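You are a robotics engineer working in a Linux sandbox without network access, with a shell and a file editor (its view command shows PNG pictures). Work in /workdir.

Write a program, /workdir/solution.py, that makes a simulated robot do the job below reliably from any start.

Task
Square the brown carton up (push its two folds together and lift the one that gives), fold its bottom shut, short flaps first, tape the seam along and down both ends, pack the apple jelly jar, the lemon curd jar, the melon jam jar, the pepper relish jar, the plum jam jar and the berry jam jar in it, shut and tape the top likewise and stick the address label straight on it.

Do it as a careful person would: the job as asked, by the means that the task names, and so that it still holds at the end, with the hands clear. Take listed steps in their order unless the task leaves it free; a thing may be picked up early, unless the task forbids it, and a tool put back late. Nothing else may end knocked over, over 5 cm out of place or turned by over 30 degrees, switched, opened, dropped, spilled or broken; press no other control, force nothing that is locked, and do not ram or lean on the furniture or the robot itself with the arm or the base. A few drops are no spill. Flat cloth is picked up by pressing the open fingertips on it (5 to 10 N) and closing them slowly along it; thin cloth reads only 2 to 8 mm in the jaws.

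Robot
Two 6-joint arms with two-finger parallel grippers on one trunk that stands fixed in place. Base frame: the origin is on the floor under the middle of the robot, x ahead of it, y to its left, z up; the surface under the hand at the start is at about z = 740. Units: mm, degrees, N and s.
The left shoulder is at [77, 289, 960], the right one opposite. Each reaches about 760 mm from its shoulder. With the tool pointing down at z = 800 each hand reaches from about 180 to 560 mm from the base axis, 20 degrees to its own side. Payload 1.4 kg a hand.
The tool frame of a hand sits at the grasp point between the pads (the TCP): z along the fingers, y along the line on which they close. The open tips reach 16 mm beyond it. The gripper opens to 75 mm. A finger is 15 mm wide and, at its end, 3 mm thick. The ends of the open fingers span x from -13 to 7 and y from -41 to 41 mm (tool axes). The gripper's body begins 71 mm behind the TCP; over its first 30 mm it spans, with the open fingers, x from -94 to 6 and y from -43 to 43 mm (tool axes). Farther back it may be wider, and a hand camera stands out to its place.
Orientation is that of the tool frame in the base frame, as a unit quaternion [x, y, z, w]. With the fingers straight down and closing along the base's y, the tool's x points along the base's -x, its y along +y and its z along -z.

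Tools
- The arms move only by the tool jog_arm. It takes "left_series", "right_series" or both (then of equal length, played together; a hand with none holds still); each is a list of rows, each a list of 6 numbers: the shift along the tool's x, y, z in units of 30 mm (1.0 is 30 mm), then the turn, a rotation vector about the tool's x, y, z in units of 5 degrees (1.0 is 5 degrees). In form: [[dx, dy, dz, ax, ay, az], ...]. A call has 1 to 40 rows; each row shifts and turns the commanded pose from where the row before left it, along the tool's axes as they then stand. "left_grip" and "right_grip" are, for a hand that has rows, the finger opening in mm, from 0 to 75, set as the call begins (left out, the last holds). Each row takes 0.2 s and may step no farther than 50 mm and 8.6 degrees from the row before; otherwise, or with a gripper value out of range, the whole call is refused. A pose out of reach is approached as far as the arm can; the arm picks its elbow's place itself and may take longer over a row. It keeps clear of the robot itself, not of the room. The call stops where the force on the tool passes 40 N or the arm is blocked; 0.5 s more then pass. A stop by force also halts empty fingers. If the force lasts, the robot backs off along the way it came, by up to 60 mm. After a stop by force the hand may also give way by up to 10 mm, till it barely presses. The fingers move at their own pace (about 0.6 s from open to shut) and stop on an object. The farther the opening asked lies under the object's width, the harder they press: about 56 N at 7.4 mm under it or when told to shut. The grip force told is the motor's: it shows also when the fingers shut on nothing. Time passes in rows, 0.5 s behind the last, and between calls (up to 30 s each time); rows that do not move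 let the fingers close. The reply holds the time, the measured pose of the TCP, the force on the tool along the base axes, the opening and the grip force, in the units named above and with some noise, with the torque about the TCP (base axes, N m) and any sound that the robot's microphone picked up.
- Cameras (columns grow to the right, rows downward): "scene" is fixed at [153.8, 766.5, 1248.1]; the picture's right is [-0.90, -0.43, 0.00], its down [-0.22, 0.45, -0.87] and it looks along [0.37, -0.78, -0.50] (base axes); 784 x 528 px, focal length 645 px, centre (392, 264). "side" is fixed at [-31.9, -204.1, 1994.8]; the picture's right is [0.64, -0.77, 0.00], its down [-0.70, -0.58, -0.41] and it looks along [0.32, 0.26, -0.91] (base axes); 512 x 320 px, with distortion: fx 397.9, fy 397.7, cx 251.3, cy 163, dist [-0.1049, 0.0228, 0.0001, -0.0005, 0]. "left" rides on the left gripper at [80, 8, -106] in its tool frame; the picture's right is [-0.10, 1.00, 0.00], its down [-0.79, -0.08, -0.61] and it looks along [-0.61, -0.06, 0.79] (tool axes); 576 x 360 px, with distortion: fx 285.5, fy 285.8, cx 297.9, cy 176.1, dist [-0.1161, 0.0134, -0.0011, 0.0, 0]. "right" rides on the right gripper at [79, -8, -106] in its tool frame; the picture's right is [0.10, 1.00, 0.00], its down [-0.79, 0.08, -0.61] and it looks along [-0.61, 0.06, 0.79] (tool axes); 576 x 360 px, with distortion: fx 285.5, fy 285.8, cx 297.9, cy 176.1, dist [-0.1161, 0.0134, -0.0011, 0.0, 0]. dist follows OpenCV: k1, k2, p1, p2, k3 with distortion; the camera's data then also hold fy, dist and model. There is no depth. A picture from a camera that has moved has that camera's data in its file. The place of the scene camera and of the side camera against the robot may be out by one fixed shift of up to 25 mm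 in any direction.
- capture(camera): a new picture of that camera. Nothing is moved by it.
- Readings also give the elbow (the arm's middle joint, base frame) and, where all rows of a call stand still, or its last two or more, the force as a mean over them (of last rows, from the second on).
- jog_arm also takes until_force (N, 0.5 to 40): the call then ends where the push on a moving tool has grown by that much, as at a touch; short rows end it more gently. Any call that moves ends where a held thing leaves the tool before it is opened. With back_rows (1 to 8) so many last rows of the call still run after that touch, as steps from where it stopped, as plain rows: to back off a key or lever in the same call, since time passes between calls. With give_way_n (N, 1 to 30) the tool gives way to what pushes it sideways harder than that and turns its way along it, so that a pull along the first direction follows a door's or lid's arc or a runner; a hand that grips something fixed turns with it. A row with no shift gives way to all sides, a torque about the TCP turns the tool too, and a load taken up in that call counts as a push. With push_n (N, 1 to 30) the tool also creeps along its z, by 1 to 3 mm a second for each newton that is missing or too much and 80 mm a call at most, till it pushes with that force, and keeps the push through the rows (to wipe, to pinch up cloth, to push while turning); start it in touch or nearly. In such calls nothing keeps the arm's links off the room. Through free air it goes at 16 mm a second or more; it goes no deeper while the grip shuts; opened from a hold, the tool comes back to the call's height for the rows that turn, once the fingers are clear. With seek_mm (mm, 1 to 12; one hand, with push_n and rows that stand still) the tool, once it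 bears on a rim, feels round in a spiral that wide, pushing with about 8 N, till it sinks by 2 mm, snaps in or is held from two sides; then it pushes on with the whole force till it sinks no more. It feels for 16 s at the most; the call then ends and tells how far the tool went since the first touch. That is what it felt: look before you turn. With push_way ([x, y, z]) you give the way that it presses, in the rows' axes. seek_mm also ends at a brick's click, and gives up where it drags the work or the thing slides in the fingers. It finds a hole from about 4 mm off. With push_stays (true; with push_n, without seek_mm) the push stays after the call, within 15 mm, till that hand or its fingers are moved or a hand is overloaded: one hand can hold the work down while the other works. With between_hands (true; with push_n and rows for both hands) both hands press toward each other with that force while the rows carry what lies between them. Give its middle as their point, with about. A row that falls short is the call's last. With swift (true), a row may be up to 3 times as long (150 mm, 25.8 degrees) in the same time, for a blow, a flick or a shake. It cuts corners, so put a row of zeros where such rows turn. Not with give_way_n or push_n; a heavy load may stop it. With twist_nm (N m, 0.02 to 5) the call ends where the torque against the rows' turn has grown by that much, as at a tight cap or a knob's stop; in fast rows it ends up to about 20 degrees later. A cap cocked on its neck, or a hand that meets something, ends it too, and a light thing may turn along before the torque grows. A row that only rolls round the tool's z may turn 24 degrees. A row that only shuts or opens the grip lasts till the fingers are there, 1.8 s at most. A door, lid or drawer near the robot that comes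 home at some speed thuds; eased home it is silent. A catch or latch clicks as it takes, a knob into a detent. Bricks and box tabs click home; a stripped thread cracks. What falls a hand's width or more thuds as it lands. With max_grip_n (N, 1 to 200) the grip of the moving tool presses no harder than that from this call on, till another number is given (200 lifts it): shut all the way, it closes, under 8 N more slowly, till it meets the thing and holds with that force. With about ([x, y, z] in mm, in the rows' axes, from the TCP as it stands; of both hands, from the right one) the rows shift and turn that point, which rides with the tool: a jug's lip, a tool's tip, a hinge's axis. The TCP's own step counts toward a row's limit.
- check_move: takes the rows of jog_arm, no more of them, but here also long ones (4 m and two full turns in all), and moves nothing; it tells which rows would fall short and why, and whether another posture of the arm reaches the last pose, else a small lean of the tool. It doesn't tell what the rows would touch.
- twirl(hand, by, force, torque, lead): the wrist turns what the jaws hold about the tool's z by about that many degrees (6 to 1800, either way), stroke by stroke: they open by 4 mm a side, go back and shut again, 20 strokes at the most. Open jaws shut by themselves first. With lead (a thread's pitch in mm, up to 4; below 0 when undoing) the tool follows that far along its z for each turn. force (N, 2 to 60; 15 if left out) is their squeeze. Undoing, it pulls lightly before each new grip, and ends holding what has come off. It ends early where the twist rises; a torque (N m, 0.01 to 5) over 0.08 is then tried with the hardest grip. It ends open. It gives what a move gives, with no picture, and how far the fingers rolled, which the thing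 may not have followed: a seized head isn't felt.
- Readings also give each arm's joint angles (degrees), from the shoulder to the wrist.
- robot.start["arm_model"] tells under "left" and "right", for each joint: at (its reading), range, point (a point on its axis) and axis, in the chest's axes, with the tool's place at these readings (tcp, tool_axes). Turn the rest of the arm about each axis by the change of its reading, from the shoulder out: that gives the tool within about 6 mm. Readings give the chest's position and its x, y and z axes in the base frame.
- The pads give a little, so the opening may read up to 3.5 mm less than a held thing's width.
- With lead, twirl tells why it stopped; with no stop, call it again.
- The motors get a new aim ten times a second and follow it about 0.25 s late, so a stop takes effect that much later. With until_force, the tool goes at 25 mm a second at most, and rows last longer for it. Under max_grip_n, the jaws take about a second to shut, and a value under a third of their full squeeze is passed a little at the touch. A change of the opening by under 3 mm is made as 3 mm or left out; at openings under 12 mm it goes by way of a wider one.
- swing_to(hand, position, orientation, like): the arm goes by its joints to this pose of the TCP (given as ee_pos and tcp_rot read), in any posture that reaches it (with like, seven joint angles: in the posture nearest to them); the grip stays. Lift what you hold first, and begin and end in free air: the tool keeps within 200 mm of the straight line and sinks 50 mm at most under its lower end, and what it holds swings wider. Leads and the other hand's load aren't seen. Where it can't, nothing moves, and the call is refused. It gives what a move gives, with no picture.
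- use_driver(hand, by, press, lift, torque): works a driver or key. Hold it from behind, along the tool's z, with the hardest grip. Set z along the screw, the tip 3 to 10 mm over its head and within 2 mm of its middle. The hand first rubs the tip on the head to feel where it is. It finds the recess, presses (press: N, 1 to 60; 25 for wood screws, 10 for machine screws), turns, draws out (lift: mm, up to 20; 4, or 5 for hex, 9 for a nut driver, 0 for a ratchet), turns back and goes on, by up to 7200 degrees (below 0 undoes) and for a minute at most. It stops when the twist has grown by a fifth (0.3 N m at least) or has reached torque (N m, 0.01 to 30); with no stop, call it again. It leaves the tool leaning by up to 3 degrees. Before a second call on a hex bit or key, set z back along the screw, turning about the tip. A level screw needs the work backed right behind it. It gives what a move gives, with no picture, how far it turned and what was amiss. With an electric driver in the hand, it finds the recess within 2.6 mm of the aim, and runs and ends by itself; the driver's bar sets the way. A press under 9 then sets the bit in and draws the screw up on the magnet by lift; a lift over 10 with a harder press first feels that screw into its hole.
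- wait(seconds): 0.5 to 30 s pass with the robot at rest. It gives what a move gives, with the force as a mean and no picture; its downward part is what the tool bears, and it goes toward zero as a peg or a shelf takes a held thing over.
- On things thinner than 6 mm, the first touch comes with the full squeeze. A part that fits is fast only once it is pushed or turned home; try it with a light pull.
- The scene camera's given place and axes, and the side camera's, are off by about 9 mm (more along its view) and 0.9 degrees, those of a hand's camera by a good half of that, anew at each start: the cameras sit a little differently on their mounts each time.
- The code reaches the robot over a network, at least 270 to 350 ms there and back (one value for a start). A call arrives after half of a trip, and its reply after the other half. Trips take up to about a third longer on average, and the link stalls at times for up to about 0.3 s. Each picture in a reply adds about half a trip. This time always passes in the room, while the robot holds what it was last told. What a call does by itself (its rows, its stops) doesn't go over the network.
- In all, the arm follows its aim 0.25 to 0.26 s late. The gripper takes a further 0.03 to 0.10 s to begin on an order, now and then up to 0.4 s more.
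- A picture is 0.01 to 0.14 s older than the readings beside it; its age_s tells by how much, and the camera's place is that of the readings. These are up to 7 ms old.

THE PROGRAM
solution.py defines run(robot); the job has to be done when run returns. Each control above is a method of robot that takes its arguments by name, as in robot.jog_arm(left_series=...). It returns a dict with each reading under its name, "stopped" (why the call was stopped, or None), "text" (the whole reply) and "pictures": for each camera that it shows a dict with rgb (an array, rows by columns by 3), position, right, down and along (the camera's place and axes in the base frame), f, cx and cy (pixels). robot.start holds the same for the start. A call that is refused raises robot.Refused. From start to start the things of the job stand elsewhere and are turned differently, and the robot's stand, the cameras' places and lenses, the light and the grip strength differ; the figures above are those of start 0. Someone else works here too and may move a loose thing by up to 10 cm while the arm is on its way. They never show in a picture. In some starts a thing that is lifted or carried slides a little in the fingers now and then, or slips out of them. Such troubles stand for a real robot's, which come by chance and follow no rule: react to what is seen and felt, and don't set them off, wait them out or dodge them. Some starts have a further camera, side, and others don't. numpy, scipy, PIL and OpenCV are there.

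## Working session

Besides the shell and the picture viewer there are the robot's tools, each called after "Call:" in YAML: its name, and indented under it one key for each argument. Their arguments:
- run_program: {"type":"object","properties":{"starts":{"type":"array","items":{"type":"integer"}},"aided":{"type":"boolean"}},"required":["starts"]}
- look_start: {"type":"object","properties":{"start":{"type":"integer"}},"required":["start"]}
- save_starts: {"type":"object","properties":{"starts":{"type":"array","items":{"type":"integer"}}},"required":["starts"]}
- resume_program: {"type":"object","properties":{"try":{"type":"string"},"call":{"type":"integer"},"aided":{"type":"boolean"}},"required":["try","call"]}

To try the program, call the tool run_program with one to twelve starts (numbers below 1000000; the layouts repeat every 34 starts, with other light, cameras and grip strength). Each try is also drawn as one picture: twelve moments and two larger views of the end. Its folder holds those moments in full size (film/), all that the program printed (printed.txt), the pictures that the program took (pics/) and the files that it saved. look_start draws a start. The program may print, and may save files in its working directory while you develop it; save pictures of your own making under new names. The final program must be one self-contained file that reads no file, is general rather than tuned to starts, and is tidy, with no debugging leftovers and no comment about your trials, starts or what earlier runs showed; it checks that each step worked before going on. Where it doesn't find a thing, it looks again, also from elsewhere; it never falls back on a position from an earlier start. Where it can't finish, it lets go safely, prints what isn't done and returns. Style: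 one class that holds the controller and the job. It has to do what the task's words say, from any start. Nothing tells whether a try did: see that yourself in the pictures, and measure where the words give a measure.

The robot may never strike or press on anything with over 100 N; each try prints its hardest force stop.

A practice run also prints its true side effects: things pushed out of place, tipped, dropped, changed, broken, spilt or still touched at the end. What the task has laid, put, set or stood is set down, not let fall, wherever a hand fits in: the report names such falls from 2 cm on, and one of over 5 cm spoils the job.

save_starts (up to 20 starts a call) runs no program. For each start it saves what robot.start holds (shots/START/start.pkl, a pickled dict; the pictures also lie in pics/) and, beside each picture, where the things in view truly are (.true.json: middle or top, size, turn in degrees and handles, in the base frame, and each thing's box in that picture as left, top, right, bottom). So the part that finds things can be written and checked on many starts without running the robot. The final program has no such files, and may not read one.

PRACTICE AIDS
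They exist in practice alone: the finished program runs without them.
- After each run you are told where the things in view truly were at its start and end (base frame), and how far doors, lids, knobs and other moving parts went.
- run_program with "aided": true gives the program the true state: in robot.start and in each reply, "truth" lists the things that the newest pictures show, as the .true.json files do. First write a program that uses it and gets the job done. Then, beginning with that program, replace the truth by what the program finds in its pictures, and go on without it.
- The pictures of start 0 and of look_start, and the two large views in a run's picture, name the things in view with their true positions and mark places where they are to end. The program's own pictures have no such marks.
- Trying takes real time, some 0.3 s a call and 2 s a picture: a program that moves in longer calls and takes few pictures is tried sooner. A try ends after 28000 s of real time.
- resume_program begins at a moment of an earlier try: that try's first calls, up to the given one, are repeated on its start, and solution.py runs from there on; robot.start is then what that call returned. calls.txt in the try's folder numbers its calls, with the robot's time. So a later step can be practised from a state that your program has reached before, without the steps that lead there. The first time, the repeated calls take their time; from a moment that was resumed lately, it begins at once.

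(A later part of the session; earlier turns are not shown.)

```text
truly, parts that move: brown carton back bottom flap turns from 90 (shut) to 0 (open) degrees: 0 at the start, -15.2 to 90.3 on the way, 90 at the end; brown carton right bottom flap turns from 90 (shut) to 0 (open) degrees: -0 at the start, -0 to 126.6 on the way, 89.7 at the end; brown carton back wall turns from 90 (shut) to 0 (open) degrees: 178 at the start, 77.7 to 178 on the way, 92.6 at the end; brown carton right wall turns from 90 (shut) to 0 (open) degrees: 2 at the start, 2 to 102.3 on the way, 87.4 at the end; brown carton front bottom flap turns from 90 (shut) to 0 (open) degrees: 0 at the start, -0.8 to 90.3 on the way, 90 at the end; brown carton back top flap turns from 90 (shut) to 0 (open) degrees: 0 at the start, -0.2 to 90.3 on the way, 89.9 at the end; brown carton right top flap turns from 90 (shut) to 0 (open) degrees: -0 at the start, -1.1 to 129 on the way, 89.8 at the end; brown carton left bottom flap turns from 90 (shut) to 0 (open) degrees: 0 at the start, 0 to 133.7 on the way, 89.7 at the end

start 12: the program ran to its end; ended at 816 s after 303 calls; force stops 0; side effects: none; picture: runs/119_start12/film.png
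truly, at the start (base frame, mm): apple jelly jar middle [292.0, -156.0, 761.0], turned 164.0 degrees; brown carton inside top [499.0, 113.0, 818.0], turned 166.0 degrees; lemon curd jar middle [295.0, -234.0, 761.0], turned -170.0 degrees; melon jam jar middle [410.0, -122.0, 761.0], turned 83.0 degrees; pepper relish jar middle [495.0, -101.0, 761.0], turned 97.0 degrees; plum jam jar middle [658.0, -37.0, 761.0], turned -10.0 degrees; berry jam jar middle [420.0, -225.0, 761.0], turned -60.0 degrees; address label middle [588.0, -220.0, 815.0], turned -90.0 degrees; brown carton back top flap middle [322.0, 18.0, 751.0], turned to 0.0 degrees (shut 90.0, open 0.0); brown carton right top flap middle [294.0, 29.0, 744.0], turned to -0.0 degrees (shut 90.0, open 0.0); brown carton back wall middle [343.0, 105.0, 751.0], turned to 178.0 degrees (shut 90.0, open 0.0); brown carton right wall middle [313.0, 112.0, 744.0], turned to 2.0 degrees (shut 90.0, open 0.0); brown carton right bottom flap middle [334.0, 194.0, 744.0], turned to -0.0 degrees (shut 90.0, open 0.0); brown carton back bottom flap middle [364.0, 191.0, 751.0], turned to 0.0 degrees (shut 90.0, open 0.0); brown carton front top flap middle [468.0, -17.0, 742.0], turned to 0.0 degrees (shut 90.0, open 0.0); brown carton left top flap middle [498.0, -20.0, 748.0], turned to 0.0 degrees (shut 90.0, open 0.0)
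truly, at the end (base frame, mm): brown carton middle [444.0, -22.0, 742.0], turned -51.0 degrees; apple jelly jar middle [367.0, -494.0, 761.0], turned -36.0 degrees; brown carton inside top [409.0, -50.0, 818.0], turned -51.0 degrees; lemon curd jar middle [451.0, -409.0, 761.0], turned -130.0 degrees; melon jam jar middle [367.0, -414.0, 761.0], turned 43.0 degrees; pepper relish jar middle [279.0, -497.0, 761.0], turned -93.0 degrees; plum jam jar middle [287.0, -403.0, 761.0], turned 0.0 degrees; berry jam jar middle [280.0, -580.0, 761.0], turned -149.0 degrees; address label middle [588.0, -220.0, 815.0], turned -90.0 degrees; brown carton back bottom flap middle [441.0, -159.0, 854.0], turned to -0.9 degrees (shut 90.0, open 0.0); brown carton right bottom flap middle [478.0, -199.0, 796.0], turned to -0.1 degrees (shut 90.0, open 0.0); brown carton back wall middle [510.0, -103.0, 853.0], turned to 134.2 degrees (shut 90.0, open 0.0); red tape gun middle [514.0, 317.0, 769.0], turned -8.0 degrees; brown carton right wall middle [544.0, -145.0, 796.0], turned to 45.8 degrees (shut 90.0, open 0.0); brown carton left bottom flap middle [344.0, -34.0, 799.0], turned to 0.4 degrees (shut 90.0, open 0.0); brown carton front bottom flap middle [375.0, -78.0, 742.0], turned to 0.3 degrees (shut 90.0, open 0.0)
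truly, parts that move: brown carton back top flap turns from 90 (shut) to 0 (open) degrees: 0 at the start, 0 to 0.7 on the way, 0.4 at the end; brown carton right top flap turns from 90 (shut) to 0 (open) degrees: -0 at the start, -0.2 to 0.6 on the way, 0.6 at the end; brown carton back wall turns from 90 (shut) to 0 (open) degrees: 178 at the start, 79.4 to 178 on the way, 134.2 at the end; brown carton right wall turns from 90 (shut) to 0 (open) degrees: 2 at the start, 2 to 100.6 on the way, 45.8 at the end; brown carton right bottom flap turns from 90 (shut) to 0 (open) degrees: -0 at the start, -0.2 to -0 on the way, -0.1 at the end; brown carton back bottom flap turns from 90 (shut) to 0 (open) degrees: 0 at the start, -10.6 to 0.6 on the way, -0.9 at the end; brown carton front top flap turns from 90 (shut) to 0 (open) degrees: 0 at the start, 0 to 0.1 on the way, 0.1 at the end; brown carton left top flap turns from 90 (shut) to 0 (open) degrees: 0 at the start, -0.7 to 0 on the way, -0.7 at the end
Stopped: the right hand cannot reach its place. Not done: stand the carton up; lay the tape gun ready; fold the bottom's right flap; fold the bottom's left flap; fold the bottom's long flaps; tack the bottom; tape the bottom; tip the carton over; set the carton upright; pack the jars; fold the top's right flap; fold the top's left flap; fold the top's long flaps; tack the top; tape the top; put the tape gun back; make room for the label; stick the label on; draw the hands back.

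start 17: the program ran to its end; ended at 856 s after 346 calls; force stops 0; side effects: none; picture: runs/119_start17/film.png
truly, at the start (base frame, mm): brown carton middle [490.0, 277.0, 742.0], turned -80.0 degrees; apple jelly jar middle [448.0, -33.0, 761.0], turned 71.0 degrees; brown carton inside top [446.0, 269.0, 818.0], turned -80.0 degrees; lemon curd jar middle [361.0, -80.0, 761.0], turned 43.0 degrees; melon jam jar middle [564.0, -48.0, 761.0], turned -75.0 degrees; pepper relish jar middle [446.0, -114.0, 761.0], turned -76.0 degrees; plum jam jar middle [683.0, -2.0, 761.0], turned -38.0 degrees; berry jam jar middle [531.0, -133.0, 761.0], turned -108.0 degrees; address label middle [666.0, -114.0, 815.0], turned -93.0 degrees; brown carton back bottom flap middle [430.0, 113.0, 751.0], turned to 0.0 degrees (shut 90.0, open 0.0); brown carton right bottom flap middle [439.0, 84.0, 744.0], turned to -0.0 degrees (shut 90.0, open 0.0); brown carton front bottom flap middle [402.0, 261.0, 742.0], turned to 0.0 degrees (shut 90.0, open 0.0); brown carton left bottom flap middle [401.0, 291.0, 748.0], turned to 0.0 degrees (shut 90.0, open 0.0); brown carton back wall middle [517.0, 129.0, 751.0], turned to 178.0 degrees (shut 90.0, open 0.0); brown carton right wall middle [522.0, 100.0, 744.0], turned to 2.0 degrees (shut 90.0, open 0.0); brown carton left wall middle [484.0, 306.0, 748.0], turned to 2.0 degrees (shut 90.0, open 0.0)
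truly, at the end (base frame, mm): brown carton middle [314.0, 7.0, 866.0], turned -88.0 degrees; apple jelly jar middle [340.0, -580.0, 761.0], turned -79.0 degrees; brown carton inside top [390.0, 10.0, 911.0], turned -88.0 degrees; lemon curd jar middle [422.0, -577.0, 761.0], turned -118.0 degrees; melon jam jar middle [341.0, -492.0, 761.0], turned -124.0 degrees; pepper relish jar middle [421.0, -496.0, 761.0], turned -147.0 degrees; plum jam jar middle [334.0, -402.0, 761.0], turned -108.0 degrees; berry jam jar middle [422.0, -410.0, 761.0], turned 152.0 degrees; address label middle [666.0, -114.0, 815.0], turned -93.0 degrees; brown carton right bottom flap middle [393.0, -110.0, 950.0], turned to 12.6 degrees (shut 90.0, open 0.0); brown carton right wall middle [391.0, -118.0, 866.0], turned to 73.2 degrees (shut 90.0, open 0.0); brown carton left bottom flap middle [385.0, 95.0, 951.0], turned to 0.0 degrees (shut 90.0, open 0.0); brown carton right top flap middle [391.0, -118.0, 782.0], turned to 0.4 degrees (shut 90.0, open 0.0); brown carton left wall middle [385.0, 95.0, 866.0], turned to 73.2 degrees (shut 90.0, open 0.0); brown carton back bottom flap middle [463.0, -31.0, 955.0], turned to -1.3 degrees (shut 90.0, open 0.0); brown carton front bottom flap middle [313.0, 7.0, 955.0], turned to -1.2 degrees (shut 90.0, open 0.0)
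truly, parts that move: brown carton back bottom flap turns from 90 (shut) to 0 (open) degrees: 0 at the start, -9.8 to 1.5 on the way, -1.3 at the end; brown carton right bottom flap turns from 90 (shut) to 0 (open) degrees: -0 at the start, -0 to 25.5 on the way, 12.6 at the end; brown carton front bottom flap turns from 90 (shut) to 0 (open) degrees: 0 at the start, -2.8 to 0.4 on the way, -1.2 at the end; brown carton left bottom flap turns from 90 (shut) to 0 (open) degrees: 0 at the start, 0 to 0 on the way, 0 at the end; brown carton back wall turns from 90 (shut) to 0 (open) degrees: 178 at the start, 76.7 to 178 on the way, 106.8 at the end; brown carton right wall turns from 90 (shut) to 0 (open) degrees: 2 at the start, 2 to 103.3 on the way, 73.2 at the end; brown carton left wall turns from 90 (shut) to 0 (open) degrees: 2 at the start, 2 to 103.3 on the way, 73.2 at the end; brown carton left top flap turns from 90 (shut) to 0 (open) degrees: 0 at the start, -0.3 to 0 on the way, -0.3 at the end
Stopped: cannot make out how the carton stands. Not done: fold the bottom's right flap; fold the bottom's left flap; fold the bottom's long flaps; tack the bottom; tape the bottom; tip the carton over; set the carton upright; pack the jars; fold the top's right flap; fold the top's left flap; fold the top's long flaps; tack the top; tape the top; put the tape gun back; make room for the label; stick the label on; draw the hands back.

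start 18: the program ran to its end; ended at 2102 s after 796 calls; force stops 0; side effects: parcel back top is still touched; parcel gun is still touched; apple jelly jar was let fall 2 cm into its place; picture: runs/119_start18/film.png
truly, at the start (base frame, mm): brown carton middle [538.0, 154.0, 742.0], turned -105.0 degrees; apple jelly jar middle [493.0, -125.0, 761.0], turned -139.0 degrees; brown carton inside top [495.0, 165.0, 818.0], turned -105.0 degrees; lemon curd jar middle [418.0, -238.0, 761.0], turned -101.0 degrees; melon jam jar middle [718.0, 88.0, 761.0], turned 65.0 degrees; pepper relish jar middle [407.0, -160.0, 761.0], turned -73.0 degrees; plum jam jar middle [625.0, -148.0, 761.0], turned -99.0 degrees; berry jam jar middle [532.0, -276.0, 761.0], turned -78.0 degrees; address label middle [717.0, -204.0, 815.0], turned -100.0 degrees; brown carton right bottom flap middle [410.0, 2.0, 744.0], turned to -0.0 degrees (shut 90.0, open 0.0); brown carton back bottom flap middle [414.0, 32.0, 751.0], turned to 0.0 degrees (shut 90.0, open 0.0); brown carton right wall middle [493.0, -20.0, 744.0], turned to 2.0 degrees (shut 90.0, open 0.0); brown carton back wall middle [500.0, 9.0, 751.0], turned to 178.0 degrees (shut 90.0, open 0.0); brown carton back top flap middle [586.0, -14.0, 751.0], turned to 0.0 degrees (shut 90.0, open 0.0); brown carton front bottom flap middle [453.0, 177.0, 742.0], turned to 0.0 degrees (shut 90.0, open 0.0); brown carton left bottom flap middle [464.0, 205.0, 748.0], turned to 0.0 degrees (shut 90.0, open 0.0)
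truly, at the end (base frame, mm): brown carton middle [535.0, -34.0, 792.0], turned -90.0 degrees; apple jelly jar middle [428.0, -112.0, 769.0], turned 105.0 degrees; brown carton inside top [458.0, -34.0, 748.0], turned -90.0 degrees; melon jam jar middle [506.0, -29.0, 765.0], turned -126.0 degrees; pepper relish jar middle [493.0, 31.0, 769.0], turned -36.0 degrees; plum jam jar middle [427.0, -38.0, 765.0], turned 73.0 degrees; berry jam jar middle [507.0, -114.0, 769.0], turned -102.0 degrees; address label middle [717.0, -204.0, 815.0], turned -100.0 degrees; brown carton back top flap middle [419.0, -40.0, 843.0], turned to 90.2 degrees (shut 90.0, open 0.0); brown carton right top flap middle [456.0, -105.0, 839.0], turned to 89.9 degrees (shut 90.0, open 0.0); brown carton back wall middle [381.0, -40.0, 792.0], turned to 92.6 degrees (shut 90.0, open 0.0); red tape gun middle [568.0, 343.0, 771.0], turned -50.0 degrees; brown carton right wall middle [457.0, -144.0, 792.0], turned to 87.4 degrees (shut 90.0, open 0.0); brown carton front top flap middle [496.0, -34.0, 843.0], turned to 90.1 degrees (shut 90.0, open 0.0); brown carton back bottom flap middle [419.0, -40.0, 742.0], turned to 90.0 degrees (shut 90.0, open 0.0); brown carton left top flap middle [460.0, 32.0, 839.0], turned to 89.9 degrees (shut 90.0, open 0.0)
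truly, parts that move: brown carton right bottom flap turns from 90 (shut) to 0 (open) degrees: -0 at the start, -0 to 125.3 on the way, 89.7 at the end; brown carton back bottom flap turns from 90 (shut) to 0 (open) degrees: 0 at the start, -9.9 to 90.3 on the way, 90 at the end; brown carton right wall turns from 90 (shut) to 0 (open) degrees: 2 at the start, 2 to 89.2 on the way, 87.4 at the end; brown carton back wall turns from 90 (shut) to 0 (open) degrees: 178 at the start, 78.1 to 178 on the way, 92.6 at the end; brown carton back top flap turns from 90 (shut) to 0 (open) degrees: 0 at the start, -1.5 to 90.4 on the way, 90.2 at the end; brown carton front bottom flap turns from 90 (shut) to 0 (open) degrees: 0 at the start, -1.4 to 90.3 on the way, 90 at the end; brown carton left bottom flap turns from 90 (shut) to 0 (open) degrees: 0 at the start, 0 to 137.5 on the way, 89.7 at the end; brown carton left wall turns from 90 (shut) to 0 (open) degrees: 2 at the start, 2 to 101.9 on the way, 87.4 at the end
Stopped: the left hand is held up. Not done: tape the top; put the tape gun back; make room for the label; stick the label on; draw the hands back.

start 20: the program ran to its end; ended at 2115 s after 794 calls; force stops 0; side effects: none; picture: runs/119_start20/film.png
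truly, at the start (base frame, mm): brown carton middle [428.0, 64.0, 742.0], turned -106.0 degrees; apple jelly jar middle [292.0, -207.0, 761.0], turned -109.0 degrees; brown carton inside top [385.0, 76.0, 818.0], turned -106.0 degrees; lemon curd jar middle [303.0, -294.0, 761.0], turned 41.0 degrees; melon jam jar middle [394.0, -239.0, 761.0], turned -81.0 degrees; pepper relish jar middle [475.0, -313.0, 761.0], turned -38.0 degrees; plum jam jar middle [512.0, -210.0, 761.0], turned -101.0 degrees; berry jam jar middle [609.0, -82.0, 761.0], turned 100.0 degrees; address label middle [601.0, -248.0, 815.0], turned -84.0 degrees; brown carton back bottom flap middle [302.0, -56.0, 751.0], turned to 0.0 degrees (shut 90.0, open 0.0); brown carton right bottom flap middle [298.0, -86.0, 744.0], turned to -0.0 degrees (shut 90.0, open 0.0); brown carton front bottom flap middle [342.0, 88.0, 742.0], turned to 0.0 degrees (shut 90.0, open 0.0); brown carton left bottom flap middle [354.0, 116.0, 748.0], turned to 0.0 degrees (shut 90.0, open 0.0); brown carton right wall middle [379.0, -109.0, 744.0], turned to 2.0 degrees (shut 90.0, open 0.0); brown carton back wall middle [387.0, -80.0, 751.0], turned to 178.0 degrees (shut 90.0, open 0.0); brown carton right top flap middle [461.0, -132.0, 744.0], turned to -0.0 degrees (shut 90.0, open 0.0)
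truly, at the end (base frame, mm): brown carton middle [513.0, -10.0, 792.0], turned -92.0 degrees; apple jelly jar middle [473.0, 67.0, 769.0], turned -16.0 degrees; brown carton inside top [436.0, -6.0, 748.0], turned -92.0 degrees; lemon curd jar middle [404.0, 67.0, 769.0], turned 137.0 degrees; melon jam jar middle [405.0, -77.0, 769.0], turned -43.0 degrees; pepper relish jar middle [483.0, -77.0, 769.0], turned 42.0 degrees; plum jam jar middle [402.0, -4.0, 765.0], turned 152.0 degrees; berry jam jar middle [474.0, -5.0, 765.0], turned -41.0 degrees; address label middle [464.0, -7.0, 846.0], turned -1.0 degrees; brown carton right wall middle [432.0, -117.0, 792.0], turned to 87.4 degrees (shut 90.0, open 0.0); brown carton right top flap middle [432.0, -78.0, 839.0], turned to 89.7 degrees (shut 90.0, open 0.0); brown carton back top flap middle [397.0, -11.0, 843.0], turned to 89.9 degrees (shut 90.0, open 0.0); brown carton back wall middle [359.0, -10.0, 792.0], turned to 92.6 degrees (shut 90.0, open 0.0); label feeder middle [626.0, -246.0, 777.0], turned -84.0 degrees; brown carton front top flap middle [475.0, -8.0, 843.0], turned to 90.1 degrees (shut 90.0, open 0.0); brown carton back bottom flap middle [397.0, -11.0, 742.0], turned to 90.0 degrees (shut 90.0, open 0.0)
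truly, parts that move: brown carton back bottom flap turns from 90 (shut) to 0 (open) degrees: 0 at the start, -16.4 to 90.3 on the way, 90 at the end; brown carton right bottom flap turns from 90 (shut) to 0 (open) degrees: -0 at the start, -0 to 124.1 on the way, 89.7 at the end; brown carton front bottom flap turns from 90 (shut) to 0 (open) degrees: 0 at the start, -0.8 to 90.3 on the way, 90 at the end; brown carton left bottom flap turns from 90 (shut) to 0 (open) degrees: 0 at the start, 0 to 136.8 on the way, 89.7 at the end; brown carton right wall turns from 90 (shut) to 0 (open) degrees: 2 at the start, 2 to 103.1 on the way, 87.4 at the end; brown carton back wall turns from 90 (shut) to 0 (open) degrees: 178 at the start, 76.9 to 178 on the way, 92.6 at the end; brown carton right top flap turns from 90 (shut) to 0 (open) degrees: -0 at the start, -0.2 to 129 on the way, 89.7 at the end; brown carton back top flap turns from 90 (shut) to 0 (open) degrees: 0 at the start, -0.9 to 90.4 on the way, 89.9 at the end

start 21: the program ran to its end; ended at 844 s after 328 calls; force stops 0; side effects: none; picture: runs/119_start21/film.png
truly, at the start (base frame, mm): brown carton middle [321.0, 271.0, 742.0], turned -67.0 degrees; apple jelly jar middle [234.0, -20.0, 761.0], turned 175.0 degrees; brown carton inside top [280.0, 254.0, 818.0], turned -67.0 degrees; lemon curd jar middle [243.0, -105.0, 761.0], turned -3.0 degrees; melon jam jar middle [602.0, 98.0, 761.0], turned 95.0 degrees; pepper relish jar middle [349.0, -92.0, 761.0], turned 101.0 degrees; plum jam jar middle [385.0, -13.0, 761.0], turned 91.0 degrees; berry jam jar middle [454.0, -82.0, 761.0], turned -96.0 degrees; address label middle [542.0, -65.0, 815.0], turned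 -86.0 degrees; brown carton back bottom flap middle [298.0, 99.0, 751.0], turned to 0.0 degrees (shut 90.0, open 0.0); brown carton front bottom flap middle [239.0, 236.0, 742.0], turned to 0.0 degrees (shut 90.0, open 0.0); brown carton back wall middle [380.0, 134.0, 751.0], turned to 178.0 degrees (shut 90.0, open 0.0); brown carton left bottom flap middle [231.0, 265.0, 748.0], turned to 0.0 degrees (shut 90.0, open 0.0); brown carton right bottom flap middle [314.0, 72.0, 744.0], turned to -0.0 degrees (shut 90.0, open 0.0); brown carton left wall middle [309.0, 299.0, 748.0], turned to 2.0 degrees (shut 90.0, open 0.0); brown carton back top flap middle [462.0, 169.0, 751.0], turned to 0.0 degrees (shut 90.0, open 0.0)
truly, at the end (base frame, mm): brown carton middle [357.0, 128.0, 742.0], turned -48.0 degrees; apple jelly jar middle [365.0, -494.0, 761.0], turned -54.0 degrees; brown carton inside top [324.0, 98.0, 818.0], turned -48.0 degrees; lemon curd jar middle [450.0, -408.0, 761.0], turned -133.0 degrees; melon jam jar middle [279.0, -407.0, 761.0], turned 0.0 degrees; pepper relish jar middle [283.0, -576.0, 761.0], turned -9.0 degrees; plum jam jar middle [367.0, -409.0, 761.0], turned 21.0 degrees; berry jam jar middle [286.0, -496.0, 761.0], turned -156.0 degrees; address label middle [542.0, -65.0, 815.0], turned -87.0 degrees; brown carton back bottom flap middle [367.0, -12.0, 861.0], turned to -23.5 degrees (shut 90.0, open 0.0); brown carton right bottom flap middle [401.0, -50.0, 792.0], turned to 0.1 degrees (shut 90.0, open 0.0); brown carton left top flap middle [387.0, 222.0, 795.0], turned to 0.0 degrees (shut 90.0, open 0.0); brown carton right wall middle [465.0, 7.0, 792.0], turned to 41.8 degrees (shut 90.0, open 0.0); brown carton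 back wall middle [431.0, 44.0, 846.0], turned to 138.2 degrees (shut 90.0, open 0.0); brown carton left wall middle [324.0, 166.0, 795.0], turned to 41.8 degrees (shut 90.0, open 0.0); red tape gun middle [433.0, 466.0, 769.0], turned -31.0 degrees
truly, parts that move: brown carton back bottom flap turns from 90 (shut) to 0 (open) degrees: 0 at the start, -52.6 to 0 on the way, -23.5 at the end; brown carton front bottom flap turns from 90 (shut) to 0 (open) degrees: 0 at the start, 0 to 1.1 on the way, 1.1 at the end; brown carton back wall turns from 90 (shut) to 0 (open) degrees: 178 at the start, 80.1 to 178 on the way, 138.2 at the end; brown carton left bottom flap turns from 90 (shut) to 0 (open) degrees: 0 at the start, 0 to 0.4 on the way, 0.4 at the end; brown carton right bottom flap turns from 90 (shut) to 0 (open) degrees: -0 at the start, -0 to 0.1 on the way, 0.1 at the end; brown carton left wall turns from 90 (shut) to 0 (open) degrees: 2 at the start, 2 to 99.9 on the way, 41.8 at the end; brown carton back top flap turns from 90 (shut) to 0 (open) degrees: 0 at the start, -16.9 to 0 on the way, -5.1 at the end; brown carton left top flap turns from 90 (shut) to 0 (open) degrees: 0 at the start, 0 to 0 on the way, 0 at the end
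Stopped: cannot make out how the carton stands. Not done: fold the bottom's right flap; fold the bottom's left flap; fold the bottom's long flaps; tack the bottom; tape the bottom; tip the carton over; set the carton upright; pack the jars; fold the top's right flap; fold the top's left flap; fold the top's long flaps; tack the top; tape the top; put the tape gun back; make room for the label; stick the label on; draw the hands back.

start 26: the program ran to its end; ended at 2244 s after 827 calls; force stops 0; side effects: parcel back top is still touched; parcel gun is still touched; picture: runs/119_start26/film.png
truly, at the start (base frame, mm): brown carton middle [541.0, 145.0, 742.0], turned -109.0 degrees; apple jelly jar middle [388.0, -181.0, 761.0], turned -126.0 degrees; brown carton inside top [498.0, 160.0, 818.0], turned -109.0 degrees; lemon curd jar middle [348.0, -268.0, 761.0], turned -106.0 degrees; melon jam jar middle [676.0, -15.0, 761.0], turned 129.0 degrees; pepper relish jar middle [431.0, -279.0, 761.0], turned 137.0 degrees; plum jam jar middle [501.0, -145.0, 761.0], turned -78.0 degrees; berry jam jar middle [540.0, -240.0, 761.0], turned -103.0 degrees; address label middle [661.0, -192.0, 815.0], turned -107.0 degrees; brown carton back bottom flap middle [407.0, 33.0, 751.0], turned to 0.0 degrees (shut 90.0, open 0.0); brown carton right bottom flap middle [401.0, 3.0, 744.0], turned to -0.0 degrees (shut 90.0, open 0.0); brown carton front bottom flap middle [457.0, 174.0, 742.0], turned to 0.0 degrees (shut 90.0, open 0.0); brown carton left bottom flap middle [470.0, 201.0, 748.0], turned to 0.0 degrees (shut 90.0, open 0.0); brown carton back wall middle [491.0, 3.0, 751.0], turned to 178.0 degrees (shut 90.0, open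 0.0); brown carton right wall middle [481.0, -25.0, 744.0], turned to 2.0 degrees (shut 90.0, open 0.0); brown carton left wall middle [550.0, 173.0, 748.0], turned to 2.0 degrees (shut 90.0, open 0.0)
truly, at the end (base frame, mm): brown carton middle [485.0, -24.0, 792.0], turned -96.0 degrees; apple jelly jar middle [449.0, 50.0, 769.0], turned -175.0 degrees; brown carton inside top [408.0, -16.0, 748.0], turned -96.0 degrees; lemon curd jar middle [376.0, 52.0, 769.0], turned -64.0 degrees; melon jam jar middle [457.0, -25.0, 765.0], turned -127.0 degrees; pepper relish jar middle [369.0, -91.0, 769.0], turned -127.0 degrees; plum jam jar middle [449.0, -98.0, 769.0], turned -165.0 degrees; berry jam jar middle [378.0, -17.0, 765.0], turned -2.0 degrees; address label middle [661.0, -192.0, 815.0], turned -107.0 degrees; brown carton back top flap middle [369.0, -18.0, 843.0], turned to 90.1 degrees (shut 90.0, open 0.0); brown carton right top flap middle [399.0, -87.0, 839.0], turned to 89.8 degrees (shut 90.0, open 0.0); brown carton back wall middle [331.0, -15.0, 792.0], turned to 92.6 degrees (shut 90.0, open 0.0); red tape gun middle [556.0, 366.0, 791.0], turned -39.0 degrees; brown carton right wall middle [397.0, -125.0, 792.0], turned to 87.4 degrees (shut 90.0, open 0.0); brown carton front top flap middle [447.0, -20.0, 843.0], turned to 89.7 degrees (shut 90.0, open 0.0); brown carton back bottom flap middle [369.0, -18.0, 742.0], turned to 90.0 degrees (shut 90.0, open 0.0)
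truly, parts that move: brown carton back bottom flap turns from 90 (shut) to 0 (open) degrees: 0 at the start, -9 to 90.3 on the way, 90 at the end; brown carton right bottom flap turns from 90 (shut) to 0 (open) degrees: -0 at the start, -0 to 123.7 on the way, 89.7 at the end; brown carton front bottom flap turns from 90 (shut) to 0 (open) degrees: 0 at the start, -1.6 to 90.3 on the way, 90 at the end; brown carton left bottom flap turns from 90 (shut) to 0 (open) degrees: 0 at the start, 0 to 136.2 on the way, 89.7 at the end; brown carton back wall turns from 90 (shut) to 0 (open) degrees: 178 at the start, 75.9 to 178 on the way, 92.6 at the end; brown carton right wall turns from 90 (shut) to 0 (open) degrees: 2 at the start, 2 to 99.2 on the way, 87.4 at the end; brown carton left wall turns from 90 (shut) to 0 (open) degrees: 2 at the start, 2 to 104.1 on the way, 87.4 at the end; brown carton back top flap turns from 90 (shut) to 0 (open) degrees: 0 at the start, -0.8 to 90.4 on the way, 90.1 at the end
Stopped: a place was out of reach. Not done: tape the top; put the tape gun back; make room for the label; stick the label on; draw the hands back.
```

```bash
cd /workdir && cat tools/tr.sh tools/lg.sh && tools/tr.sh 119
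```

```text
#!/bin/bash
# troubles of a batch
cd /workdir
for d in $(ls -d runs/$1_start* | sort -t t -k3 -n); do echo "## $d $(grep -o 'wall [0-9]*' $d/log.txt | tail -1) $(grep MARK $d/log.txt | awk '{printf "%s>%s ",$2,$4}' | tail -c ${2:-60})"; grep -A1 "TROUBLE\|TIME LIMIT\|Traceback" $d/log.txt | grep -v "^--" | paste - - | sed "s/  */ /g; s/TROUBLE //; s/'//g" | cut -c1-190; done
#!/bin/bash
# lg.sh run from to [width]: compact log between calls (T lines keep decimals if DEC=1)
awk -v a=$2 -v b=$3 '{n=($1=="!!"||$1=="E")?$2:$1} n~/^[0-9]+$/{c=n+0} c>=a&&c<=b' /workdir/runs/$1/log.txt | grep -v " jar 0\| vote \|carton 36 0\|  cpu\| park:\| inspect:" | python3 -c "
import sys,re,os
for l in sys.stdin:
    l=re.sub(r' op [0-9.]+','',l).replace('tilt 0 ','')
    if not (os.environ.get('DEC') and l.strip().startswith('T')): l=re.sub(r'(-?\d+\.\d*)',lambda m:str(round(float(m[1]))),l)
    print(re.sub(r' +',' ',l).replace('[ ','[').replace(' ]',']').replace(' miss','').strip()[:${4:-150}])"
## runs/119_start1 wall 2646 395 10>432 11>445 12>463 13>626 14>649 15>669 16>704 17>724 
 735 tape the top a place was out of reach	 at [tape:1983, go:1094, move:1072, play:1060]
 739 tape the top the left hand is held up	 at [withdraw:2108, travel:1188, settle:1080, require:970]
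 742 tape the top the left hand is held up	 at [withdraw:2108, travel:1188, settle:1080, require:970]
## runs/119_start2 wall 3081 669 15>688 16>728 17>749 18>787 19>807 20>833 21>892 22>896 
 842 stick the label on stopped in row 1 (right hand): the force on the tool passed its limit at 40 N (the readings are from after the stop); the commanded pose is now the measured one	 at [
 858 stick the label on the right hand missed the address label	 at [stick_label:2063, take:1495, require:970]
## runs/119_start4 wall 3163 597 13>777 14>799 15>820 16>853 17>874 18>911 19>930 20>956 
 309 square the carton up the flat carton does not go to its place	 at [square_up:1746, slide_flat:1742]
 964 stick the label on the right hand missed the address label	 at [stick_label:2063, take:1495, require:970]
 978 stick the label on the right hand missed the address label	 at [stick_label:2063, take:1495, require:970]
 992 stick the label on the right hand missed the address label	 at [stick_label:2063, take:1495, require:970]
## runs/119_start5 wall 1291 1>78 2>198 3>259 4>276 5>298 6>321 7>344 8>381 9>400 
 409 tape the bottom the hand did not come down on the carton	 at [tape:1980, require:970]
 463 tape the bottom the fingers did not come down on the carton	 at [tape:1975, shift:1695, slide:1542, require:970]
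 530 tape the bottom the carton does not go to its place	 at [tape:1975, shift:1697]
## runs/119_start7 wall 658 1>77 2>181 3>213 
 225 stand the carton up the right hand missed the carton	 at [stand_up:1795, take:1495, require:970]
 241 stand the carton up the right hand cannot reach its place	 at [stand_up:1791, travel:1174, require:970]
 253 stand the carton up the right hand cannot reach its place	 at [stand_up:1791, travel:1174, require:970]
## runs/119_start10 wall 2746 632 15>653 16>684 17>703 18>741 19>759 20>770 21>795 22>799 
 88 move the jars aside stopped in row 4 (right hand): the held thing left the tool; the commanded pose is now the measured one	 at [clear_table:1611, pick_jar:1570, go:1094, move:1072, play
## runs/119_start12 wall 840 1>78 2>184 3>260 
 272 stand the carton up the right hand missed the carton	 at [stand_up:1795, take:1495, require:970]
 284 stand the carton up the right hand cannot reach its place	 at [stand_up:1791, travel:1174, require:970]
 296 stand the carton up the right hand cannot reach its place	 at [stand_up:1791, travel:1174, require:970]
## runs/119_start17 wall 791 1>77 2>204 3>239 4>257 5>279 
 301 fold the bottoms right flap a short flap does not go down	 at [<lambda>:2082, fold_short_flap:1838, require:970]
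 320 fold the bottoms right flap cannot make out how the carton stands	 at [<lambda>:2082, fold_short_flap:1813, track:1487]
 339 fold the bottoms right flap cannot make out how the carton stands	 at [<lambda>:2082, fold_short_flap:1813, track:1487]
## runs/119_start18 wall 2644 399 10>436 11>467 12>500 13>673 14>698 15>719 16>755 17>776 
 84 move the jars aside the right hand missed the lemon curd	 at [clear_table:1611, pick_jar:1569, take:1495, require:970]
 786 tape the top a place was out of reach	 at [tape:1983, go:1094, move:1072, play:1060]
 790 tape the top the left hand is held up	 at [withdraw:2108, travel:1188, settle:1080, require:970]
 793 tape the top the left hand is held up	 at [withdraw:2108, travel:1188, settle:1080, require:970]
## runs/119_start20 wall 2727 621 15>640 16>674 17>693 18>732 19>751 20>762 21>790 22>794 
## runs/119_start21 wall 827 1>79 2>187 3>232 4>249 5>271 
 283 fold the bottoms right flap cannot make out how the carton stands	 at [<lambda>:2082, fold_short_flap:1813, track:1487]
 302 fold the bottoms right flap cannot make out how the carton stands	 at [<lambda>:2082, fold_short_flap:1813, track:1487]
 321 fold the bottoms right flap cannot make out how the carton stands	 at [<lambda>:2082, fold_short_flap:1813, track:1487]
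## runs/119_start26 wall 2648 379 10>422 11>477 12>495 13>663 14>685 15>706 16>747 17>768 
 277 fold the bottoms right flap a short flap does not go down	 at [<lambda>:2082, fold_short_flap:1838, require:970]
 451 tip the carton over a place was out of reach	 at [tip_over:2035, quarter_turn:2028, settle:1091, play:1060]
 782 tape the top a place was out of reach	 at [tape:1983, go:1094, move:1072, play:1060]
 786 tape the top a place was out of reach	 at [withdraw:2108, travel:1185, play:1060]
 823 tape the top a place was out of reach	 at [tape:1983, go:1094, move:1072, play:1060]
```

```bash
cd /workdir && cat src/40_motion.py src/80_job.py
```

```text
class Packer:
    """The controller of both arms and the packing job."""

    class Failed(Exception):
        """A step that could not be done."""

    def __init__(self, robot):
        self.robot = robot
        self.reading = robot.start
        self.error = {h: np.zeros(len(ARM_SPREAD)) for h in HANDS}
        self.error["scene"] = np.zeros(6)
        self.load = {h: (0.0, NONE) for h in HANDS}
        self.sense = {h: np.zeros(6) for h in HANDS}
        self.trim = {h: np.zeros(6) for h in HANDS}
        self.holding = self.taken = None
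        self.carried = {h: np.zeros((0, 4)) for h in HANDS}
        self.places, self.parking, self.packed = {"clutter": NONE}, {}, []
        self.carton = self.gun_home = None
        self.gains = {camera: white_balance(robot.start["pictures"][camera]["rgb"]) for camera in self.error}
        self.aim, self.meant, self.way, self.seat = {}, {}, {}, {}
        for hand in HANDS:
            self.resync(hand)
            (p, R), (eye, axes) = self.pose(hand), camera_pose(robot.start["pictures"][hand])
            self.seat[hand] = (R.T @ (eye - p), R.T @ axes)

    def note(self, *words):
        pass

    def require(self, condition, otherwise):
        if not condition:
            raise self.Failed(otherwise)

    # ------------------------------------------------------------ where the hands are

    def joints(self, hand):
        R = Rotation.from_quat(self.reading[hand + "_tcp_rot"]).as_matrix()
        return inverse(hand, np.array(self.reading[hand + "_ee_pos"]), R)[0]

    def opening(self, hand):
        return self.reading[hand + "_opening"]

    def burden(self, hand, q, force=NONE, at=TIP):
        """Joint torques for what the hand carries and for the force that it exerts."""
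        weight, centre = self.load[hand]
        return torques(hand, q, weight * Z, centre) + torques(hand, q, force, at)

    def links(self, hand, q):
        """The angles of the links when the motors read q."""
        way = self.way.get(hand, Way(NONE, DOWN))
        return q + droop(hand, q, self.burden(hand, q, way.force, way.at)) - PLAY * self.sense[hand]

    def pose(self, hand):
        """The TCP's true pose, as far as it is known."""
        return true_pose(hand, self.links(hand, self.joints(hand)), self.error[hand])

    def point(self, hand, at=TIP):
        p, R = self.pose(hand)
        return p + R @ at

    def resync(self, hand):
        """After a call that fell short the arm's aim is where it stands."""
        self.aim[hand] = self.meant[hand] = self.joints(hand)
        self.trim[hand] = np.zeros(6)
        self.way.pop(hand, None)
        self.way[hand] = Way(*self.pose(hand))

    def solve(self, hand, way):
        """The joint readings at which the hand truly is at a way point."""
        q = true_inverse(hand, way.p, way.R, self.error[hand])
        return q - droop(hand, q, self.burden(hand, q, way.force, way.at))

    # ------------------------------------------------------------ moving

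    def aims_along(self, hand, ways):
        """Joint aims that make up for the arm's give and friction along a path."""
        aims = []
        for way in ways:
            q = self.solve(hand, way)
            step = (q - self.meant[hand]) / 0.25
            self.sense[hand] = np.clip(self.sense[hand] + step, -1, 1)
            self.meant[hand], self.way[hand] = q, way
            lead = GIVE * self.burden(hand, q, way.force, way.at) + (FRICTION + PLAY) * self.sense[hand]
            aims.append(np.clip(q + lead + self.trim[hand], LOW + 0.5, HIGH - 0.5))
        return aims

    def rows(self, hand, start, aims):
        p, R = forward(hand, start)
        rows = []
        for q in aims:
            p1, R1 = forward(hand, q)
            rows.append(np.r_[R.T @ (p1 - p) / 30, turn_of(R.T @ R1) / 5])
            p, R = p1, R1
        return np.array(rows)

    def play(self, aims, grip=None, rest=1):
        """Run series of joint aims; fails where the robot stops short."""
        series = {h: [self.aim[h]] for h in aims}
        for k in range(max(len(a) for a in aims.values()) + rest):
            goal = {h: a[min(k, len(a) - 1)] for h, a in aims.items()}
            sizes = np.array([self.rows(h, series[h][-1], [goal[h]])[0] for h in aims])
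            shift, swing = np.linalg.norm(sizes.reshape(-1, 2, 3), axis=2).max(0) * (30, 5)
            count = 1 + int(max(shift / 45, swing / 8))
            for h in aims:
                series[h] += list(np.linspace(series[h][-1], goal[h], count + 1)[1:])
        for first in range(1, min(map(len, series.values())), 40):
            call = {h + "_grip": float(opening) for h, opening in (grip or {}).items()}
            for h in aims:
                part = series[h][first:first + 40]
                call[h + "_series"] = self.rows(h, self.aim[h], part).tolist()
                self.aim[h] = part[-1]
            self.reading = self.robot.jog_arm(**call)
            why = self.reading["stopped"] or ""
            if "held thing left" in why and not self.holding:
                first += int(re.search(r"row (\d+)", why)[1]) - 1
                rest_of_way = {h: series[h][first:] if h in aims else [self.aim[h]] for h in HANDS}
                self.aim = {h: self.joints(h) for h in HANDS}
                return self.play(rest_of_way, grip, 0)
            if why or "out of reach" in self.reading["text"]:
                for h in HANDS if why else aims:
                    self.resync(h)
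                raise self.Failed(why or "a place was out of reach")

    def move(self, paths, step=20, swing=5, **options):
        """Take one hand or both along straight pieces through way points, in step."""
        fine = {h: [self.way[h]] for h in paths}
        for k in range(max(len(p) for p in paths.values())):
            legs = {h: (fine[h][-1], p[min(k, len(p) - 1)]) for h, p in paths.items()}
            count = 1 + int(max(max(np.linalg.norm(b.p - a.p) / step,
                                    np.linalg.norm(turn_of(a.R.T @ b.R)) / swing,
                                    np.linalg.norm(b.force - a.force) / 3) for a, b in legs.values()))
            for h, (a, b) in legs.items():
                fine[h] += [blend(a, b, (i + 1) / count) for i in range(count)]
        self.play({h: self.aims_along(h, fine[h][1:]) for h in paths}, **options)

    def settle(self, *hands):
        """Bring hands in free air the last millimetres to their way points."""
        for _ in range(2):
            aims = {}
            for h in hands:
                off = np.linalg.norm(self.miss(h))
                self.require(off < 28, f"the {h} hand is held up")
                if off < 1.5:
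                    continue
                short = np.clip(self.meant[h] + PLAY * self.sense[h] - self.joints(h), -5, 5)
                short[np.abs(short) < 0.12] = 0
                sense = np.where(short == 0, self.sense[h], np.sign(short))
                self.trim[h] = np.clip(self.trim[h] + 0.4 * short, -3, 3)
                aims[h] = [self.aim[h] + short + 0.8 * FRICTION * (sense - self.sense[h])]
                self.sense[h] = sense
            if not aims:
                break
            self.play(aims, rest=2)

    def go(self, hand, *ways, grip=None, exact=False, **options):
        self.move({hand: ways}, grip=None if grip is None else {hand: grip}, rest=2 if exact else 1, **options)
        if exact:
            self.settle(hand)

    def grip(self, hand, opening):
        self.play({hand: [self.aim[hand]]}, grip={hand: opening}, rest=3)
        return self.opening(hand)

    def rest(self, hand):
        self.play({hand: [self.aim[hand]]}, rest=1)

    def shifted(self, hand, by):
        return self.way[hand]._replace(p=self.way[hand].p + by, force=NONE)

    def miss(self, hand):
        """From where the hand is meant to be to where it is."""
        way = self.way[hand]
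        return self.point(hand, way.at) - way.p - way.R @ way.at

    def feel(self, ways, tries=2):
        """Press hands on surfaces with their way points' forces; gives how far beyond these the surfaces lie."""
        depths = dict.fromkeys(ways, 0.0)
        for _ in range(tries):
            self.move({h: [w._replace(p=w.p + unit(w.force) * depths[h])] for h, w in ways.items()}, step=5, rest=2)
            depths = {h: depths[h] + self.miss(h) @ unit(w.force) for h, w in ways.items()}
        return depths

    # ------------------------------------------------------------ keeping clear

    def reach(self, hand, way):
        """The arm's posture at a way point, and how many degrees it keeps from its limits."""
        return inverse(hand, way.p - self.error[hand][FOOT], way.R)

    def posture(self, hand):
        return self.reach(hand, self.way[hand])[0]

    def arm(self, hand, q, balls):
        return arm_balls(hand, q, balls) + (*self.error[hand][FOOT], 0)

    def arm_now(self, hand):
        return self.arm(hand, self.posture(hand), self.balls(hand))

    def balls(self, hand, opening=None):
        opening = self.opening(hand) if opening is None else opening
        return np.vstack([hand_balls(hand, opening), self.carried[hand]])

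    def obstacles(self, but=()):
        things = {name: placed_blocks(KINDS[name].solid, vec(x, y, 0), rz(yaw)) for name, (x, y, yaw) in self.places.items()}
        things.update(table=[TABLE_TOP], carton=carton_blocks(self.carton) if self.carton else [])
        return stacked(ROBOT_BODY + [b for name, blocks in things.items() if name not in but for b in blocks])

    def clearance(self, hand, opening=None, but=()):
        """A function that tells how far a posture of the arm keeps from everything else."""
        other = OTHER[hand]
        balls, beside, blocks = self.balls(hand, opening), self.arm_now(other), self.obstacles([*but, self.holding])

        def clearance(q):
            arm = self.arm(hand, q, balls)
            return min(np.inf if other in but else gap(arm, beside),
                       gap(arm[:len(balls)], arm[-4:]), block_gap(arm[:-3], blocks))
        return clearance

    def room(self, hand, opening, but=()):
        """A function that tells how much room, in reach and among things, a hand has at way points."""
        clearance = self.clearance(hand, opening, [*but, OTHER[hand]])

        def room(*ways):
            postures, margins = zip(*(self.reach(hand, way) for way in ways))
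            reach = min(margins)
            return min(CLEAR, 2 * reach, *(map(clearance, postures) if reach > 0 else ())) + min(reach, 30) / 20
        return room

    def room_for(self, blocks, but=()):
        """How far blocks on the table keep from the things there."""
        points = block_shape(blocks, 40).points
        return min(CLEAR, block_gap(np.column_stack([points, 0 * points[:, 0]]), self.obstacles([*but, "table"])))

    def travel(self, hand, way, grip=None, exact=False):
        """Take a hand to a way point round whatever is known to be in the way."""
        goal, margin = self.reach(hand, way)
        self.require(margin > -5, f"the {hand} hand cannot reach its place")
        above = [self.reach(hand, raised(backed(end, back), up)) for end in (self.way[hand], way)
                 for up, back in ((40, 0), (90, 0), (150, 0), (220, 0), (0, 50), (40, 50), (90, 100))]
        clearance = self.clearance(hand, max(self.opening(hand), grip or 0))
        path = route(self.posture(hand), goal, clearance, [q for q, left in above if left > -20])
        self.require(path is not None, f"there is no free way for the {hand} hand")
        ways = []
        for a, b in zip(path, path[1:]):
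            count = 1 + int(np.abs(b - a) @ vec(1, 1, 1, 0.6, 0.6, 0.6) / 8)
            poses = [forward(hand, q) for q in np.linspace(a, b, count + 1)[[*range(1, count + 1), count]]]
            ways += [Way(p + self.error[hand][FOOT], R) for p, R in poses]
        self.play({hand: self.aims_along(hand, ways[:-2] + [way])}, rest=2 if exact else 1,
                  grip=None if grip is None else {hand: grip})
        if exact:
            self.settle(hand)


    # ------------------------------------------------------------ the job

    def steps(self):
        def shutting(end):
            return [(f"fold the {end}'s right flap", lambda: self.fold_short_flap(RIGHT)),
                    (f"fold the {end}'s left flap", lambda: self.fold_short_flap(LEFT)),
                    (f"fold the {end}'s long flaps", self.fold_long_flaps),
                    (f"tack the {end}", self.tack),
                    (f"tape the {end}", self.tape)]
        return [("find the things", self.survey),
                ("move the jars aside", self.clear_table),
                ("square the carton up", self.square_up),
                ("stand the carton up", self.stand_up),
                ("lay the tape gun ready", self.ready_gun),
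                *shutting("bottom"),
                ("tip the carton over", self.tip_over),
                ("set the carton upright", self.set_upright),
                ("pack the jars", self.pack),
                *shutting("top"),
                ("put the tape gun back", self.return_gun),
                ("make room for the label", self.make_room_for_label),
                ("stick the label on", self.stick_label),
                ("draw the hands back", lambda: self.park(*HANDS))]

    def withdraw(self):
        """Put down or let go of what is held, and take both hands away."""
        if self.holding in ("gun", *JAR_HUES):
            hand, way, width = self.taken
            self.rest(hand)
            if abs(self.opening(hand) - width) < 4:
                self.travel(hand, raised(way, 20), exact=True)
                self.set_down(hand, way, WIDE)
            else:
                self.places[self.holding] = vec(*self.point(hand, self.load[hand][1])[:2], self.places[self.holding][2])
        for hand in HANDS:
            self.release(hand, min(self.opening(hand) + 30, 75))
            self.go(hand, over(self.way[hand], 0.7))
            if np.linalg.norm(self.miss(hand)) > 20:
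                self.resync(hand)
        self.park(*HANDS)

    def work(self):
        """Do the steps in turn, each with a few tries; tell what is left if one cannot be done."""
        steps, troubles = self.steps(), []
        while steps and len(troubles) < 3:
            try:
                if troubles:
                    self.withdraw()
                steps[0][1]()
                steps, troubles = steps[1:], []
            except (self.Failed, self.robot.Refused) as trouble:
                self.note("TROUBLE", steps[0][0], trouble)
                troubles.append(trouble)
        if steps:
            print(f"Stopped: {troubles[-1]}. Not done: " + "; ".join(text for text, _ in steps) + ".")
            with suppress(self.Failed, self.robot.Refused):
                self.withdraw()


def run(robot):
    Packer(robot).work()
```

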